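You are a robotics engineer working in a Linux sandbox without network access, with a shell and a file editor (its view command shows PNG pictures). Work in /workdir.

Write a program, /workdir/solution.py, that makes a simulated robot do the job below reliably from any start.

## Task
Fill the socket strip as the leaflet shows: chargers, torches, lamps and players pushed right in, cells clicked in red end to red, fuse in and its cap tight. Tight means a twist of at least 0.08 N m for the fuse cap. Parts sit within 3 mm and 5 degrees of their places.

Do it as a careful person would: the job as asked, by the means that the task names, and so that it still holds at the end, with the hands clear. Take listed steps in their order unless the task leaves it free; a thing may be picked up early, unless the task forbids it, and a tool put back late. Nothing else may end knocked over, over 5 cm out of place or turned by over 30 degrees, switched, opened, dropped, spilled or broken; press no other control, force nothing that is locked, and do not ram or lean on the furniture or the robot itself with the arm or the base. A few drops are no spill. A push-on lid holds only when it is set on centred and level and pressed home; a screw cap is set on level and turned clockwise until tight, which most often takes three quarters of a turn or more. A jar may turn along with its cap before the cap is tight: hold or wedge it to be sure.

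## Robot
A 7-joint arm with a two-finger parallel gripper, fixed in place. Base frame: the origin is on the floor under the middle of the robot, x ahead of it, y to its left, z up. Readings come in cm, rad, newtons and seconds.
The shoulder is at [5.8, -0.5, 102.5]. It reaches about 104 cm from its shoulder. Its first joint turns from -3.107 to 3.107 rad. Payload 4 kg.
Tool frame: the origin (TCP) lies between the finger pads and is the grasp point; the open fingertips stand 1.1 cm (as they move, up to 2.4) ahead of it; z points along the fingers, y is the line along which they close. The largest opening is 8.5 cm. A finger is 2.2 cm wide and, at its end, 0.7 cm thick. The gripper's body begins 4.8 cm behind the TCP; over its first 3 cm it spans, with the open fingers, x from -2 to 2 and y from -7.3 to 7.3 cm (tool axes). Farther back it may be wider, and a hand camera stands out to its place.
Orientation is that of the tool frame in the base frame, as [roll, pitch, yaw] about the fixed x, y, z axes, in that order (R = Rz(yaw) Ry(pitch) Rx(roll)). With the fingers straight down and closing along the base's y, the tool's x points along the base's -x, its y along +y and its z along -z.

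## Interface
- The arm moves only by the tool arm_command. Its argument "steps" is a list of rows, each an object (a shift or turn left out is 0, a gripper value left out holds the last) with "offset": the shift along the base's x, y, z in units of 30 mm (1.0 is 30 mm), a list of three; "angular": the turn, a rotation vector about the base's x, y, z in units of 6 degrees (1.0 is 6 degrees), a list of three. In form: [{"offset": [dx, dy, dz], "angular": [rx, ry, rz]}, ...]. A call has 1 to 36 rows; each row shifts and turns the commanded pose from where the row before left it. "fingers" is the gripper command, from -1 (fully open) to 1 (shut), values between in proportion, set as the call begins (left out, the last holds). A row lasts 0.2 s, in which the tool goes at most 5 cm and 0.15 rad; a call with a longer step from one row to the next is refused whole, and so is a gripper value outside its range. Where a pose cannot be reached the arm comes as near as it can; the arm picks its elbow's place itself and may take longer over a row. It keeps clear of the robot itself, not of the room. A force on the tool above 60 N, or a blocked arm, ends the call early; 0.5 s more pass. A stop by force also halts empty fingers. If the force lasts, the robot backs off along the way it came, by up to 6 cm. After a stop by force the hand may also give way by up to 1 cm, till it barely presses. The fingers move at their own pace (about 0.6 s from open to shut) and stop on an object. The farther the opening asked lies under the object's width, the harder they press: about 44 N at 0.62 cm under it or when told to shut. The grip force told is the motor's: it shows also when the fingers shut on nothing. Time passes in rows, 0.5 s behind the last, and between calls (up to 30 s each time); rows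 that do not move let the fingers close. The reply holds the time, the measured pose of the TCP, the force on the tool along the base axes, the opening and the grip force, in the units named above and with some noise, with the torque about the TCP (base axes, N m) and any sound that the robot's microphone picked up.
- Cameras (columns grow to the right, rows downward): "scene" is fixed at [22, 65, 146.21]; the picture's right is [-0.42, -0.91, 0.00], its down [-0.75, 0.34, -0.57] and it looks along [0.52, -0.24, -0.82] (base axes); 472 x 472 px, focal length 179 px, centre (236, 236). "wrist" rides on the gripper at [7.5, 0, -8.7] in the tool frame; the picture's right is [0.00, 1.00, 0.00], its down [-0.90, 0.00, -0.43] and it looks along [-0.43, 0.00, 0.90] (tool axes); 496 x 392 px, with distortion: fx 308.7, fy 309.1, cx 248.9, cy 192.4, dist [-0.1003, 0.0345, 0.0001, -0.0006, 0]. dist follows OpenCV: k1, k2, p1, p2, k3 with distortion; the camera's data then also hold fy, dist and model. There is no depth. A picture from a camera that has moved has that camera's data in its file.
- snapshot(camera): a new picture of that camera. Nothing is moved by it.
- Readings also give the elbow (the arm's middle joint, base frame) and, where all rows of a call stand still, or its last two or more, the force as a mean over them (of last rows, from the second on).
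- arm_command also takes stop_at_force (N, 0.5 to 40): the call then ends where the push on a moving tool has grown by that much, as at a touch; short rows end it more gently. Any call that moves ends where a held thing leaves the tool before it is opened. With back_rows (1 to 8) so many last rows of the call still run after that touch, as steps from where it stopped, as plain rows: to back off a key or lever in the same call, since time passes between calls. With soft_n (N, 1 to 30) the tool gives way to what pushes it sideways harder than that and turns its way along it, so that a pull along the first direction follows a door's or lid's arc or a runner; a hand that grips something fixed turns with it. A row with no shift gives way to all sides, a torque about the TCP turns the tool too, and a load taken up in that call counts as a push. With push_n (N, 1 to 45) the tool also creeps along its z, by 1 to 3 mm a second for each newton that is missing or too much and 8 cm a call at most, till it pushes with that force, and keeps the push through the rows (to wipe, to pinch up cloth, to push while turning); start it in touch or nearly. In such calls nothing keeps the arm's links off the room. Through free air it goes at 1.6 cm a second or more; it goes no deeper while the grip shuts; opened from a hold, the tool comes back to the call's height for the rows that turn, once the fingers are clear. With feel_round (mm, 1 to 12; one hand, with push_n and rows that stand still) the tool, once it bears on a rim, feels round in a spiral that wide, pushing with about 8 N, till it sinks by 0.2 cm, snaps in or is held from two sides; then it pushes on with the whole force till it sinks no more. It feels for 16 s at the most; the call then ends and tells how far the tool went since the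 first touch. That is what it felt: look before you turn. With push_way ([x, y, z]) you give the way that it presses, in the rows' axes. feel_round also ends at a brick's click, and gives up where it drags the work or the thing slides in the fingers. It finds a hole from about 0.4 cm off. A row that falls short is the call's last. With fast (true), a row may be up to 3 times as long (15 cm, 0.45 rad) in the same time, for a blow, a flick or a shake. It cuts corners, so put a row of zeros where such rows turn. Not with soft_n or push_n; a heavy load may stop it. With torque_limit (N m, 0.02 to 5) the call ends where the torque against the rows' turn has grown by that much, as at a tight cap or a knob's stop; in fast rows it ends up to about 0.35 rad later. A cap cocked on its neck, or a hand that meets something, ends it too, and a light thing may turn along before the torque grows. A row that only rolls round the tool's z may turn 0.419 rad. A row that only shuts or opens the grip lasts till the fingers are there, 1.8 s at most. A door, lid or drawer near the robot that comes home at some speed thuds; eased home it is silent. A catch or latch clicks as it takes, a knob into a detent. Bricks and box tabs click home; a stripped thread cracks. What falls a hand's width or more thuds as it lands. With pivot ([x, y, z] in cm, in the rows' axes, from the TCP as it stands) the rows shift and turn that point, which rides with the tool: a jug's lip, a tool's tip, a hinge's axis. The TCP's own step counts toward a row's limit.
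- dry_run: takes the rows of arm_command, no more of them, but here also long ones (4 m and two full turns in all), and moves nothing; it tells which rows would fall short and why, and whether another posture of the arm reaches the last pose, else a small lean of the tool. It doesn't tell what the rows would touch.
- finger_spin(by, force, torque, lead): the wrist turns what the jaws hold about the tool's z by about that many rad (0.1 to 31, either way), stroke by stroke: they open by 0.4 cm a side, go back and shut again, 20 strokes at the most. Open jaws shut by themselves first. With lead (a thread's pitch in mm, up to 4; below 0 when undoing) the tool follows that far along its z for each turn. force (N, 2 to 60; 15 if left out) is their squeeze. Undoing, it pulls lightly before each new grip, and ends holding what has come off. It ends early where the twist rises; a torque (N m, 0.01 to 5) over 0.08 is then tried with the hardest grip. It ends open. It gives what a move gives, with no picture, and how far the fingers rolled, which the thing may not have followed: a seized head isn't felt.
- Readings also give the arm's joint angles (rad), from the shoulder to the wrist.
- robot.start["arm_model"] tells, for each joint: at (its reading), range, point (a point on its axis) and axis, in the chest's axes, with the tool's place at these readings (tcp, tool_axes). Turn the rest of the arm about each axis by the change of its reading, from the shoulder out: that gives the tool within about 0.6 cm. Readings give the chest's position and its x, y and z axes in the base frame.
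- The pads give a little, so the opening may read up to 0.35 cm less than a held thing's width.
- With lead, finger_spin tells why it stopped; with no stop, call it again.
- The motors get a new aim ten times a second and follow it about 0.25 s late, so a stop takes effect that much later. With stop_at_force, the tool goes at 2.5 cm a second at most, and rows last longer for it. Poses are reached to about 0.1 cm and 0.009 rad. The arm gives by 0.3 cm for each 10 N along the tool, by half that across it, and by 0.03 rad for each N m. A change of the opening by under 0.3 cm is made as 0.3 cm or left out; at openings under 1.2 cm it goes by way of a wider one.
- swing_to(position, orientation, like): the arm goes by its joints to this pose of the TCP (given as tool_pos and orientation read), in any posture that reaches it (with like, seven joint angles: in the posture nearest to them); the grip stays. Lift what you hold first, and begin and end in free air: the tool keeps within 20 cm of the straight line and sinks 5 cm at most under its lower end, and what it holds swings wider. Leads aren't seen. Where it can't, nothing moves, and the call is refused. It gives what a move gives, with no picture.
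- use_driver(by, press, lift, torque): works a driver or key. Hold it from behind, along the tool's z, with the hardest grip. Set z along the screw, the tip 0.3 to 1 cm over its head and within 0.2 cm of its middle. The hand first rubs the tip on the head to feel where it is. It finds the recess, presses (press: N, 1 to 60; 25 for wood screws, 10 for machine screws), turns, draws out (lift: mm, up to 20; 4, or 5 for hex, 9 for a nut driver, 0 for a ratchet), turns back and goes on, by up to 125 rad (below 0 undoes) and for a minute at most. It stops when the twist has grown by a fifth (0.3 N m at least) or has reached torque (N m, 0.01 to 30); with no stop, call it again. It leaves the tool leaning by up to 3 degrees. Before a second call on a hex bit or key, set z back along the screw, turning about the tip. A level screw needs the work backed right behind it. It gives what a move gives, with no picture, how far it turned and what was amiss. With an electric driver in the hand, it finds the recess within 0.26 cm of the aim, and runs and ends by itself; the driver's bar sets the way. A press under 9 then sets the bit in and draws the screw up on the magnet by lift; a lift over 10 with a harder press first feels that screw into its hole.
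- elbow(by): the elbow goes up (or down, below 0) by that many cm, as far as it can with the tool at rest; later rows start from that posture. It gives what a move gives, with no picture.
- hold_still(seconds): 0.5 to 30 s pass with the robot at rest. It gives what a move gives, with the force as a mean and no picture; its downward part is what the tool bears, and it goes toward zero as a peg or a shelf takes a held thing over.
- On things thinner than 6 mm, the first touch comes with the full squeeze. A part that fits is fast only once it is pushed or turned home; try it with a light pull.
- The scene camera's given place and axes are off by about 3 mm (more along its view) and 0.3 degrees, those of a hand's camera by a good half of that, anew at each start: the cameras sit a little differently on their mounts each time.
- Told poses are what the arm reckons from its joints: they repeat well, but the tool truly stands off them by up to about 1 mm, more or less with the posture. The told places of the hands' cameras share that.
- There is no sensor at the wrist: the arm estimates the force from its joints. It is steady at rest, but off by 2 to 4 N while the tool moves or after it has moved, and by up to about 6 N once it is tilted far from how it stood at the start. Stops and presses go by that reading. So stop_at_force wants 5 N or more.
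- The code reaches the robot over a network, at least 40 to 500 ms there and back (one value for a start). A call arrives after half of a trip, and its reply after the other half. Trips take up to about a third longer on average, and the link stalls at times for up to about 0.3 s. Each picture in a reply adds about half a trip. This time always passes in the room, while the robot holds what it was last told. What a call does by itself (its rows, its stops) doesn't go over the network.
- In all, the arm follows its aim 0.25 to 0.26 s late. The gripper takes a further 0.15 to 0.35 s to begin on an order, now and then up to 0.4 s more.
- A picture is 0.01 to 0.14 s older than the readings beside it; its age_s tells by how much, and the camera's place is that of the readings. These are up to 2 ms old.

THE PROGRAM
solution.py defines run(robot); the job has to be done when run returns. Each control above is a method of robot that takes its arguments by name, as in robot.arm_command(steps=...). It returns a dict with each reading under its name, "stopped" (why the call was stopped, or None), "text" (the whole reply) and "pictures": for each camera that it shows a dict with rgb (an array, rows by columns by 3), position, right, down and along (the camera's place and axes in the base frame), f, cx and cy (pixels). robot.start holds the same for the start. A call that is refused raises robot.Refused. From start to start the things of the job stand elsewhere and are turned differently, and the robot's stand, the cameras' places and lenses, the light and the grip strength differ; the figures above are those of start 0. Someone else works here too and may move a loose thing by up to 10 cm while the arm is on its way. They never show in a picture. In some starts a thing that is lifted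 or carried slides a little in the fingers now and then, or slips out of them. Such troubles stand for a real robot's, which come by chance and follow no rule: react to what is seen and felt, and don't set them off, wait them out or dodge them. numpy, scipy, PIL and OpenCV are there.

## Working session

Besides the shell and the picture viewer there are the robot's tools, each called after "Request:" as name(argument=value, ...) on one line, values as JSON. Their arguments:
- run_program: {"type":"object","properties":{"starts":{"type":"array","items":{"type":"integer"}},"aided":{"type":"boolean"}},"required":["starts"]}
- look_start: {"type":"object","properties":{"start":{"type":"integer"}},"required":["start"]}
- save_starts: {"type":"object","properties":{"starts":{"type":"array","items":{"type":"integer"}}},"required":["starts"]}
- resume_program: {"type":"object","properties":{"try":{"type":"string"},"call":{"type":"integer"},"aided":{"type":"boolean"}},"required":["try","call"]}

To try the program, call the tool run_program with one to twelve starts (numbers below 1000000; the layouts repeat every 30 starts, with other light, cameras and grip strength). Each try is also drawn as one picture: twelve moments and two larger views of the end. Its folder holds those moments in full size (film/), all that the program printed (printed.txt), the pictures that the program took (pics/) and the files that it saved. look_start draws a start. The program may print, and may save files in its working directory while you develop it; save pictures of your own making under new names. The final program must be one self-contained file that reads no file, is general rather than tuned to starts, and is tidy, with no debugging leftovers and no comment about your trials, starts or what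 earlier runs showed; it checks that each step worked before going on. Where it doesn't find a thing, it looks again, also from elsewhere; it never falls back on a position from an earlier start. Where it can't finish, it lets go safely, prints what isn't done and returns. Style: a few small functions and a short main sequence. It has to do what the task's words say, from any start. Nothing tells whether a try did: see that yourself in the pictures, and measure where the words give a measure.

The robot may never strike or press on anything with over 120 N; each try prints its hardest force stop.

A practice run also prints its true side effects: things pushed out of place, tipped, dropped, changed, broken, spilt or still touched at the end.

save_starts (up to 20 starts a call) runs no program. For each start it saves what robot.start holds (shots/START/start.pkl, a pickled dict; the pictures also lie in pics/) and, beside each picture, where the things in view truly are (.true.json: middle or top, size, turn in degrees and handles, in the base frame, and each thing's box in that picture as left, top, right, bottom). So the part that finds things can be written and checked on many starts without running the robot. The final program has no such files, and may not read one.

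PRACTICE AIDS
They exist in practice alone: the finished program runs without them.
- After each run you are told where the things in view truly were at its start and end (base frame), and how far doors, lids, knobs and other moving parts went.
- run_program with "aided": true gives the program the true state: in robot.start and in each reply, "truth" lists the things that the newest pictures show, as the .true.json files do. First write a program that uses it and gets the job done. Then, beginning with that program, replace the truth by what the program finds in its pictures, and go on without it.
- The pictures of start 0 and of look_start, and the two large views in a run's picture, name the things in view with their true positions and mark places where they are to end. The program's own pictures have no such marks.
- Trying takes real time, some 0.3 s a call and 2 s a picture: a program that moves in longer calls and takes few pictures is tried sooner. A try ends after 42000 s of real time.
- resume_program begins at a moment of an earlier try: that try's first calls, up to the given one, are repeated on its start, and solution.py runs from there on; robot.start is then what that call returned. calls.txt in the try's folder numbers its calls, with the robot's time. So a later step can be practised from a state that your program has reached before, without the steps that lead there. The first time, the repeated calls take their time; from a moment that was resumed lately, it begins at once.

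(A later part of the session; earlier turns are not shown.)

View /workdir/pics/a.png

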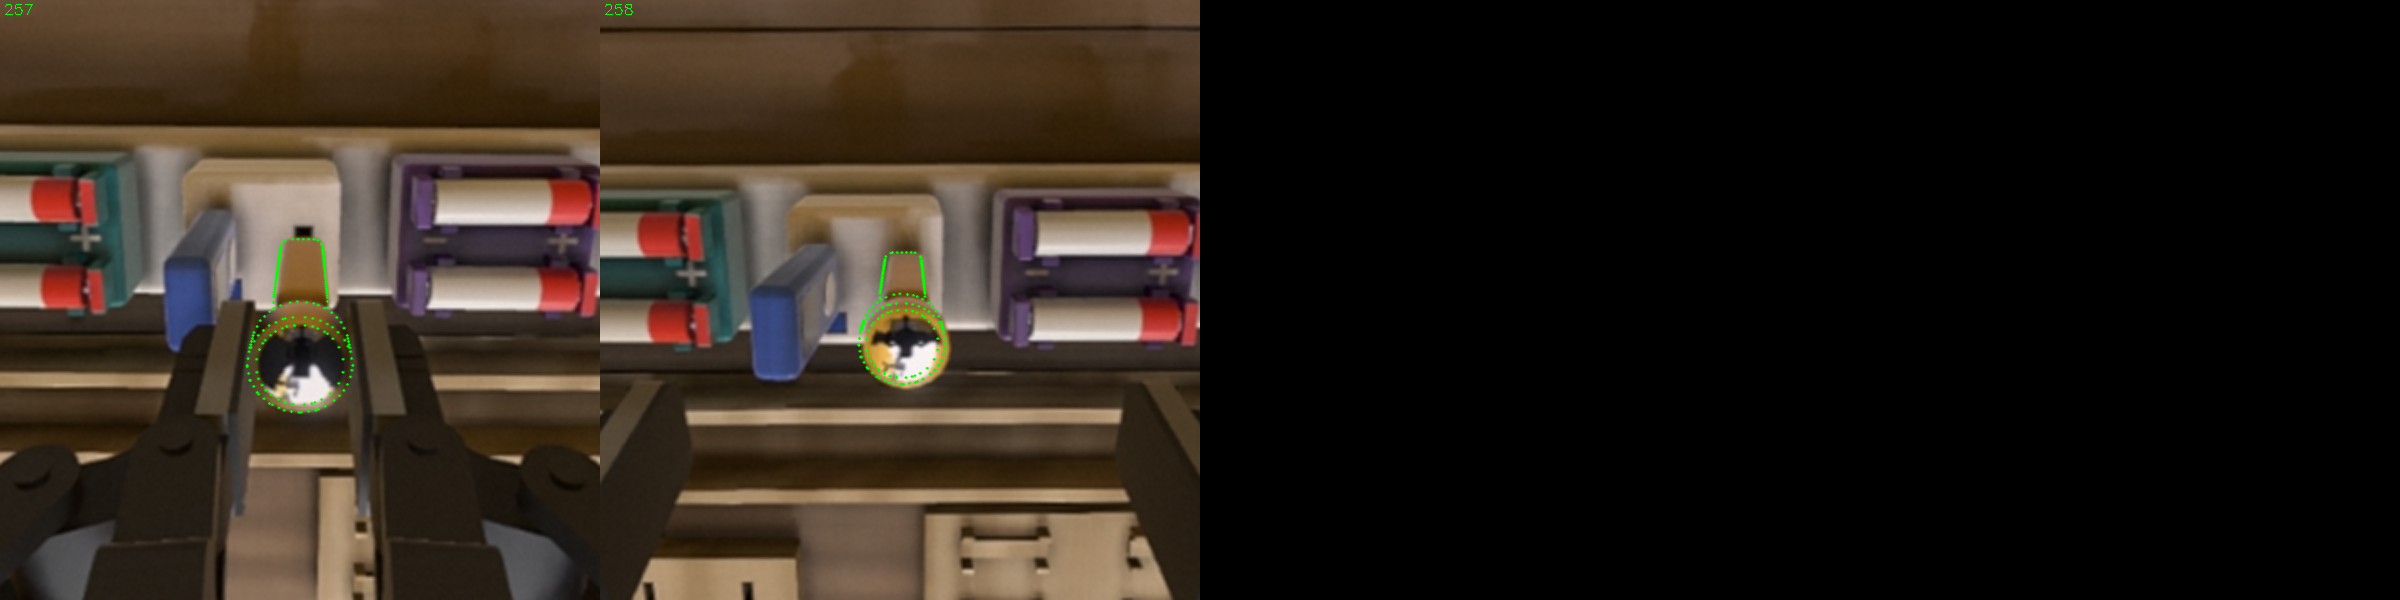

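```bash
cd /workdir && wc -l src/* && ls dev runs
```

```text
  194 src/a_geometry.py
  112 src/b_things.py
   75 src/bb_kinds.py
  341 src/c_vision.py
   67 src/cb_bench.py
  180 src/d_arm.py
  198 src/e_plan.py
  365 src/f_work.py
 1532 total
dev:
ba0.py
bias.py
build.py
cal5.npy
cal7.pkl
cams0.pkl
cams1.pkl
cams2.pkl
cams3.pkl
cams4.pkl
cams5.pkl
cams6.pkl
cams7.pkl
cams8.pkl
cams9.pkl
col0.py
col1.py
cols.pkl
debug.py
dimfit.py
e1.py
e2.py
e3.py
e4.py
e5.py
e6.py
e7.py
e8.py
ed.py
endpos.py
exp_survey.py
fit1.py
fit2.py
fit3.py
hist.py
holds.py
hset.py
layouts.py
lib.py
meas.py
mk.sh
mont.py
ptest.py
pv.py
sec.py
slides.py
t1.py
t2.py
t3.py
t4.py
t5.py
t6.py
vset.py
vshow.py
x.py
x0.py
x1.py

runs:
002_start1
004_start1
005_start1
006_start1
007_start0
007_start1
007_start2
007_start3
007_start4
007_start5
007_start6
007_start7
007_start8
007_start9
008_start1
009_start1
010_start1
011_start1
012_start1
013_start1
014_start1
015_start1
016_start1
017_start1
018_start1
019_start2
019_start3
019_start6
019_start8
020_start2
021_start2
022_start2
023_start2
023_start6
023_start8
023_start9
```

```bash
cd /workdir && cat src/a_geometry.py src/b_things.py
```

```text
"""Fill a socket strip as its leaflet shows. Lengths are in cm; poses are 4x4 matrices."""
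from contextlib import suppress
from functools import cached_property, lru_cache
from itertools import product

import cv2
import numpy as np
from scipy.ndimage import maximum_filter1d
from scipy.optimize import linprog
from scipy.spatial import ConvexHull, KDTree
from scipy.spatial.transform import Rotation

# ---------------------------------------------------------------- geometry

X, Y, Z = np.eye(3)
DEG = np.pi / 180


def unit(v):
    return v / np.maximum(np.linalg.norm(v, axis=-1, keepdims=True), 1e-9)


def turn(vector):
    return Rotation.from_rotvec(vector).as_matrix()


def turn_vector(rotation):
    return Rotation.from_matrix(rotation).as_rotvec()


def pose(position=(0, 0, 0), rotation=np.eye(3)):
    """One pose, or a stack of poses."""
    position, rotation = np.asarray(position, float), np.asarray(rotation)
    out = np.zeros(np.broadcast_shapes(position.shape[:-1], rotation.shape[:-2]) + (4, 4))
    out[..., :3, :3], out[..., :3, 3], out[..., 3, 3] = rotation, position, 1
    return out


def spun(axis, degrees):
    return pose(rotation=turn(np.multiply.outer(np.asarray(degrees) * DEG, axis)))


def inverse(p):
    return np.linalg.inv(p)


def apply(p, points):
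    """The points moved by a pose, or by each pose of a stack."""
    points = np.asarray(points)
    return points @ np.swapaxes(p[..., :3, :3], -1, -2) + (p[..., :3, 3] if points.ndim == 1 else p[..., None, :3, 3])


def nudged(poses, centre, change):
    """The poses shifted by change[:3] and turned by change[3:] about their own point 'centre'."""
    rotation = turn(change[..., 3:].reshape(-1, 3)).reshape(change.shape[:-1] + (3, 3)) @ poses[..., :3, :3]
    return pose(poses[..., :3, 3] + (poses[..., :3, :3] - rotation) @ centre + change[..., :3], rotation)


def swing_angle(a, b):
    """The angle in degrees between the orientations of poses."""
    return np.degrees(np.arccos(np.clip(((a[..., :3, :3] * b[..., :3, :3]).sum((-1, -2)) - 1) / 2, -1, 1)))


def raised(p, height):
    return pose(Z * height) @ p


def angle(a, b):
    return np.degrees(np.arccos(np.clip(unit(a) @ unit(b), -1, 1)))


def sphere(count):
    z = 1 - (2 * np.arange(count) + 1) / count
    around = np.arange(count) * np.pi * (3 - 5 ** 0.5)
    return np.column_stack([np.sqrt(1 - z * z) * np.cos(around), np.sqrt(1 - z * z) * np.sin(around), z])


def spread(weights, count):
    """Indices drawn evenly in proportion to the weights, and where in its share each draw fell."""
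    ends = np.cumsum(weights)
    marks = (np.arange(count) + 0.5) / count * ends[-1]
    index = np.searchsorted(ends, marks)
    return index, (ends[index] - marks) / weights[index]


def box(x, y, size_x, size_y, z0, z1, rounding=0.0):
    signs = np.array(list(product((-1, 1), repeat=3)))
    half = np.array([size_x, size_y, z1 - z0]) / 2 - rounding
    steps = np.arange(4 if rounding else 1) * 30 * DEG
    octant = np.array([[np.cos(a) * np.cos(b), np.sin(a) * np.cos(b), np.sin(b)] for a in steps for b in steps])
    return (signs[:, None] * (half + rounding * octant)).reshape(-1, 3) + [x, y, (z0 + z1) / 2]


def rod(*rings, x=0.0, y=0.0):
    """A body of revolution through rings of (radius, height)."""
    around = np.arange(20) * 18 * DEG
    return np.array([[x + r * np.cos(a), y + r * np.sin(a), z] for r, z in rings for a in around])


def mark(x, y, size_x, size_y, z):
    return box(x, y, size_x, size_y, z - 0.05, z + 0.005)


class Shape:
    """A thing made of convex solids, each given as (colour, corner points)."""

    def __init__(self, *solids):
        self.solids = solids
        self.hulls = [ConvexHull(points) for _, points in solids]
        planes = [np.unique(hull.equations.round(4), axis=0) for hull in self.hulls]
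        self.planes = np.vstack(planes).astype(np.float32)
        self.first = np.cumsum([0] + [len(p) for p in planes[:-1]])
        self.corners = np.vstack([hull.points[hull.vertices] for hull in self.hulls])
        self.middle = (self.corners.min(0) + self.corners.max(0)) / 2
        self.radius = np.linalg.norm(self.corners - self.middle, axis=1).max()

    def distance(self, points):
        """How far the points lie outside the shape at least; negative inside."""
        heights = self.planes[:, :3] @ np.float32(points).T + self.planes[:, 3:]
        return np.maximum.reduceat(heights, self.first).min(0)

    def hides(self, points, eye):
        """Whether the shape stands between each point and the eye."""
        start = self.planes[:, :3] @ np.float32(points).T + self.planes[:, 3:]
        end = self.planes[:, :3] @ np.float32(eye)[:, None] + self.planes[:, 3:]
        crossing = start / (start - end + np.float32(1e-9))
        enter = np.maximum.reduceat(np.where(start > 0, np.where(end > 0, 1, crossing), 0), self.first)
        leave = np.minimum.reduceat(np.where(end > 0, np.where(start > 0, 0, crossing), 1), self.first)
        return (enter < leave).any(0)

    @lru_cache(maxsize=None)
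    def surface(self, spacing):
        """Points all over the outside, about this far apart."""
        rows = []
        for hull in self.hulls:
            for a, b, c in hull.points[hull.simplices]:
                count = int(1.4 * max(np.linalg.norm(side) for side in (b - a, c - a, c - b)) / spacing) + 1
                i, j = np.triu_indices(count + 1)
                rows.append(a + (np.outer(i, b - a) + np.outer(count - j, c - a)) / count)
        points = np.vstack([self.corners, *rows])
        points = points[np.unique(np.round(points / spacing), axis=0, return_index=True)[1]]
        return points[self.distance(points) > -0.02]

    @cached_property
    def edges(self):
        """Points along all edges: place, direction, the normals on both sides, the solid's number."""
        rows = []
        for number, hull in enumerate(self.hulls):
            face, corner = np.nonzero(hull.neighbors > np.arange(len(hull.neighbors))[:, None])
            a, b = (hull.points[hull.simplices[face, (corner + k) % 3]] for k in (1, 2))
            left, right = hull.equations[face, :3], hull.equations[hull.neighbors[face, corner], :3]
            length = np.linalg.norm(b - a, axis=1) * ((left * right).sum(1) < 0.999)
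            i, share = spread(length, int(length.sum() / np.clip(hull.area / 200, 0.15, 0.6)))
            rows.append((a[i] + (b - a)[i] * share[:, None], unit(b - a)[i], left[i], right[i], np.full(len(i), number)))
        columns = [np.concatenate(c) for c in zip(*rows)]
        outside = self.distance(columns[0] + 0.02 * unit(columns[2] + columns[3])) > 0
        return [c[outside] for c in columns]

    @cached_property
    def skin(self):
        """Points on the outer faces, denser on small solids: place, normal, the solid's number."""
        rng, rows = np.random.default_rng(0), []
        for number, hull in enumerate(self.hulls):
            corners = hull.points[hull.simplices]
            area = np.linalg.norm(np.cross(corners[:, 1] - corners[:, 0], corners[:, 2] - corners[:, 0]), axis=1)
            i, _ = spread(area, int(20 * hull.area ** 0.6) + 10)
            shares = rng.dirichlet([1.5] * 3, len(i))
            rows.append(((corners[i] * shares[..., None]).sum(1), hull.equations[i, :3], np.full(len(i), number)))
        columns = [np.concatenate(c) for c in zip(*rows)]
        outside = self.distance(columns[0] + 0.002 * columns[1]) > 0
        return [c[outside] for c in columns]

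    def outline(self, eye):
        """The edge points seen from the eye: place, direction, outward side, the solid's number."""
        points, along, left, right, number = self.edges
        sight = unit(eye - points)
        front_left, front_right = (sight * left).sum(1) > 0, (sight * right).sum(1) > 0
        sharp = (left * right).sum(1) < 0.5
        i = np.flatnonzero((front_left != front_right) | (front_left & sharp))
        bulge = unit(left[i] + right[i])
        seen = ~self.hides(points[i] + 0.02 * bulge, eye)
        i, bulge = i[seen], bulge[seen]
        side = unit(np.cross(along[i], sight[i]))
        side *= np.where((side * bulge).sum(1) < 0, -1, 1)[:, None]
        return points[i], along[i], side, number[i]

    def faces(self, eye):
        """The skin points seen from the eye: place, how squarely it is seen, the solid's number."""
        points, normals, number = self.skin
        facing = (unit(eye - points) * normals).sum(1)
        i = np.flatnonzero(facing > 0.05)
        i = i[~self.hides(points[i] + 0.002 * normals[i], eye)]
        return points[i], facing[i], number[i]


# ---------------------------------------------------------------- the things of the job
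# Bench frame: x along the strip from its fuse end, y away from the robot, z up from the table top.

STRIP_Y, STRIP_TOP = 9.5, 4.0
SOCKET_X = -13.43 + 8.2 * np.arange(5)
HOLDER_X, NECK_TOP = -22.33, 4.57
RAIL_TOP, TRAY_TOP, RACK_TOP, SHELF_Y = 3.0, 0.75, 1.6, -8.5
SLOT_X = -28.61 + 5.0 * np.arange(6)
CUP_X, CRADLES = 24.36, ((9.35, -6.25), (9.4, -10.75), (17.85, -6.35), (17.85, -10.6))
TABLE_HEIGHT, TABLE_FRONT, WALL_X, LEAFLET_Y, NEIGHBOURS_X = 73.0, -16.5, -42.0, 16.5, 39.5
CHARGER_TOP, BAY_FLOOR, PLUG, PITCH = 3.6, 2.75, 0.9, 0.15
CHARGER_ORDER = ("black", "teal", "white", "purple", "grey")
PORTS = {"black": ("red", "green"), "white": ("blue", "yellow"), "grey": ("pink", "orange")}
PORT_X, BAY_Y = (-1.4, 1.4), (-1.5, 1.5)
PINS = ((1.18, 0.0, 0.8, 0.4, 2.3), (-1.04, 1.11, 0.4, 0.64, 1.8), (-1.04, -1.11, 0.4, 0.64, 1.8))


def pins():
    return [("brass", box(x, y, sx, sy, -length, 0)) for x, y, sx, sy, length in PINS]


def usb_charger(colour):
    marks = [("hole", mark(x, 0, 0.56, 1.35, CHARGER_TOP)) for x in PORT_X]
    marks += [(c, mark(x, -1.56, 1.42, 0.74, CHARGER_TOP)) for x, c in zip(PORT_X, PORTS[colour])]
    return Shape((colour, box(0, 0, 5.2, 4.8, 0, CHARGER_TOP, 0.4)), *marks, *pins())


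def cell_charger(colour):
    solids = [(colour, box(0, 0, 6.8, 5.2, 0, BAY_FLOOR, 0.25)), ("steel", mark(2.0, 0, 1.05, 0.22, BAY_FLOOR)),
              ("steel", mark(-2.0, 0, 0.85, 0.22, BAY_FLOOR))]
    for y in BAY_Y:
        solids += [(colour, box(x, y, 0.49, 1.55, BAY_FLOOR - 0.2, 3.98)) for x in (-2.81, 2.81)]
        solids += [(colour, box(x, y + side, 0.6, 0.28, BAY_FLOOR - 0.2, 3.53)) for x in (-1.9, 1.9) for side in (-0.9, 0.9)]
        solids += [("red", mark(2.81, y, 0.5, 1.56, 4.0))]
    return Shape(*solids, *pins())


def gadget(*solids):
    return Shape(*solids, ("steel", box(0, 0, 0.45, 1.2, -PLUG, 0)))


def torch(colour):
    return gadget((colour, box(0, 0, 1.2, 2.0, 0, 4.55, 0.25)), (colour, rod((0.72, 4.5), (1.03, 5.15), (1.05, 6.0))),
                  ("steel", rod((0.88, 5.95), (0.88, 6.005))))


def lamp(colour):
    return gadget((colour, box(0, 0, 1.2, 2.0, 0, 3.5, 0.25)), ("white", box(0, 0, 1.0, 1.8, 3.1, 7.2, 0.37)))


def player(colour):
    wheel = apply(pose([0, 0, 1.69]) @ spun(Y, 90), rod((0.7, -0.615), (0.7, 0.615)))
    return gadget((colour, box(0, 0, 1.2, 2.5, 0, 5.6, 0.3)), ("steel", box(0, 0, 1.22, 1.6, 3.17, 5.0)), ("steel", wheel))


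def strip():
    solids = [("white", box(1.96, STRIP_Y, 43.78, 6.4, -0.5, STRIP_TOP, 0.5)),
              ("white", box(-22.5, STRIP_Y, 5.15, 6.4, -0.5, 3.1, 0.5))]
    for colour, rings in (("black", ((1.2, 3.1), (1.2, 3.95))), ("brass", ((0.72, 3.9), (0.72, NECK_TOP))),
                          ("hole", ((0.345, 4.5), (0.345, NECK_TOP + 0.005)))):
        solids.append((colour, rod(*rings, x=HOLDER_X, y=STRIP_Y)))
    for x0, colour in zip(SOCKET_X, CHARGER_ORDER):
        solids += [("hole", mark(x0 + x, STRIP_Y + y, sx + 0.11, sy + 0.11, STRIP_TOP)) for x, y, sx, sy, _ in PINS]
        solids.append((colour, mark(x0, STRIP_Y - 2.25, 2.55, 0.83, STRIP_TOP)))
    return Shape(*solids)


def stands():
    solids = [box(0, 0, 52, 6, 0, 0.5), box(0, 2, 52, 0.66, 0.5, RAIL_TOP), box(0, -2, 52, 0.66, 0.5, RAIL_TOP),
              box(-16.1, SHELF_Y, 30, 4, 0, RACK_TOP), box(18.45, SHELF_Y, 26, 8, 0, TRAY_TOP),
              rod((0.9, TRAY_TOP), (0.9, 1.67), x=CUP_X, y=SHELF_Y)]
    solids += [box(x + end, y + side, 0.6, 0.4, TRAY_TOP, 1.6)
               for (x, y), end, side in product(CRADLES, (-1.85, 1.85), (-0.85, 0.85))]
    return Shape(*[("wood", points) for points in solids])


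STRIP, STANDS = strip(), stands()
STRIP_MARKS = Shape(*[solid for solid in STRIP.solids if solid[0] != "white"])
FUSE = Shape(("brown", rod((0.3, 0.5), (0.3, 2.0))), ("steel", rod((0.31, 0), (0.31, 0.5))),
             ("steel", rod((0.31, 2.0), (0.31, 2.5))))
CAP = Shape(("black", rod((1.32, 0), (1.3, 1.9), (1.12, 2.17))), ("black", rod((1.1, 2.12), (1.1, 2.175))),
            ("void", rod((0.78, -0.005), (0.78, 0.05))))
CELL = Shape(("white", rod((0.72, -2.42), (0.72, 1.2))), ("red", rod((0.72, 1.2), (0.72, 2.44))))
SHAPES = {"black": usb_charger("black"), "white": usb_charger("white"), "grey": usb_charger("grey"),
          "teal": cell_charger("teal"), "purple": cell_charger("purple"), "red": torch("red"), "yellow": torch("yellow"),
          "green": lamp("green"), "orange": lamp("orange"), "blue": player("blue"), "pink": player("pink")}


def finger_reach(width):
    """How far the fingertips stand ahead of the TCP."""
    return np.sqrt(32.5 - (width / 2 - 0.52) ** 2) - 3.25


@lru_cache(maxsize=None)
def fingers(width):
    tip, inner, solids = finger_reach(width), width / 2, []
    for side in (-1, 1):
        def link(half, *outline):
            return "black", np.array([[x, side * y, z] for x in (-half, half) for y, z in outline])
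        solids += [link(1.1, (inner, tip), (inner + 0.68, tip), (inner, tip - 3.8), (inner + 0.68, tip - 3.8)),
                   link(0.8, (inner + 0.6, tip - 0.4), (inner + 1.2, tip - 1.0), (inner + 1.6, tip - 3.8), (inner + 0.6, tip - 3.8)),
                   link(1.8, (inner + 0.2, tip - 4.1), (inner + 1.6, tip - 3.8), (inner + 3.1, tip - 4.7),
                        (max(inner + 3.3, 5.4), -5.2), (max(inner + 2, 6.4), -7.5), (5.0, -9.5), (0.5, -9.5))]
    return Shape(*solids)


PALM = Shape(("black", box(0, 0, 4.2, 8.8, -9.0, -4.8)))
WRIST = Shape(*PALM.solids, ("black", rod((3.8, -8.2), (3.9, -14.0))),
              ("white", rod((4.7, -14.0), (4.9, -36.0))), ("black", box(1.9, 0, 15.8, 3.8, -13.5, -7.9)),
              ("white", box(4.2, 0, 8.4, 9.4, -19.0, -13.5)))
CAMERA = pose([7.5, 0, -8.7]) @ spun(Y, -25.53) @ spun(Z, 90)
```

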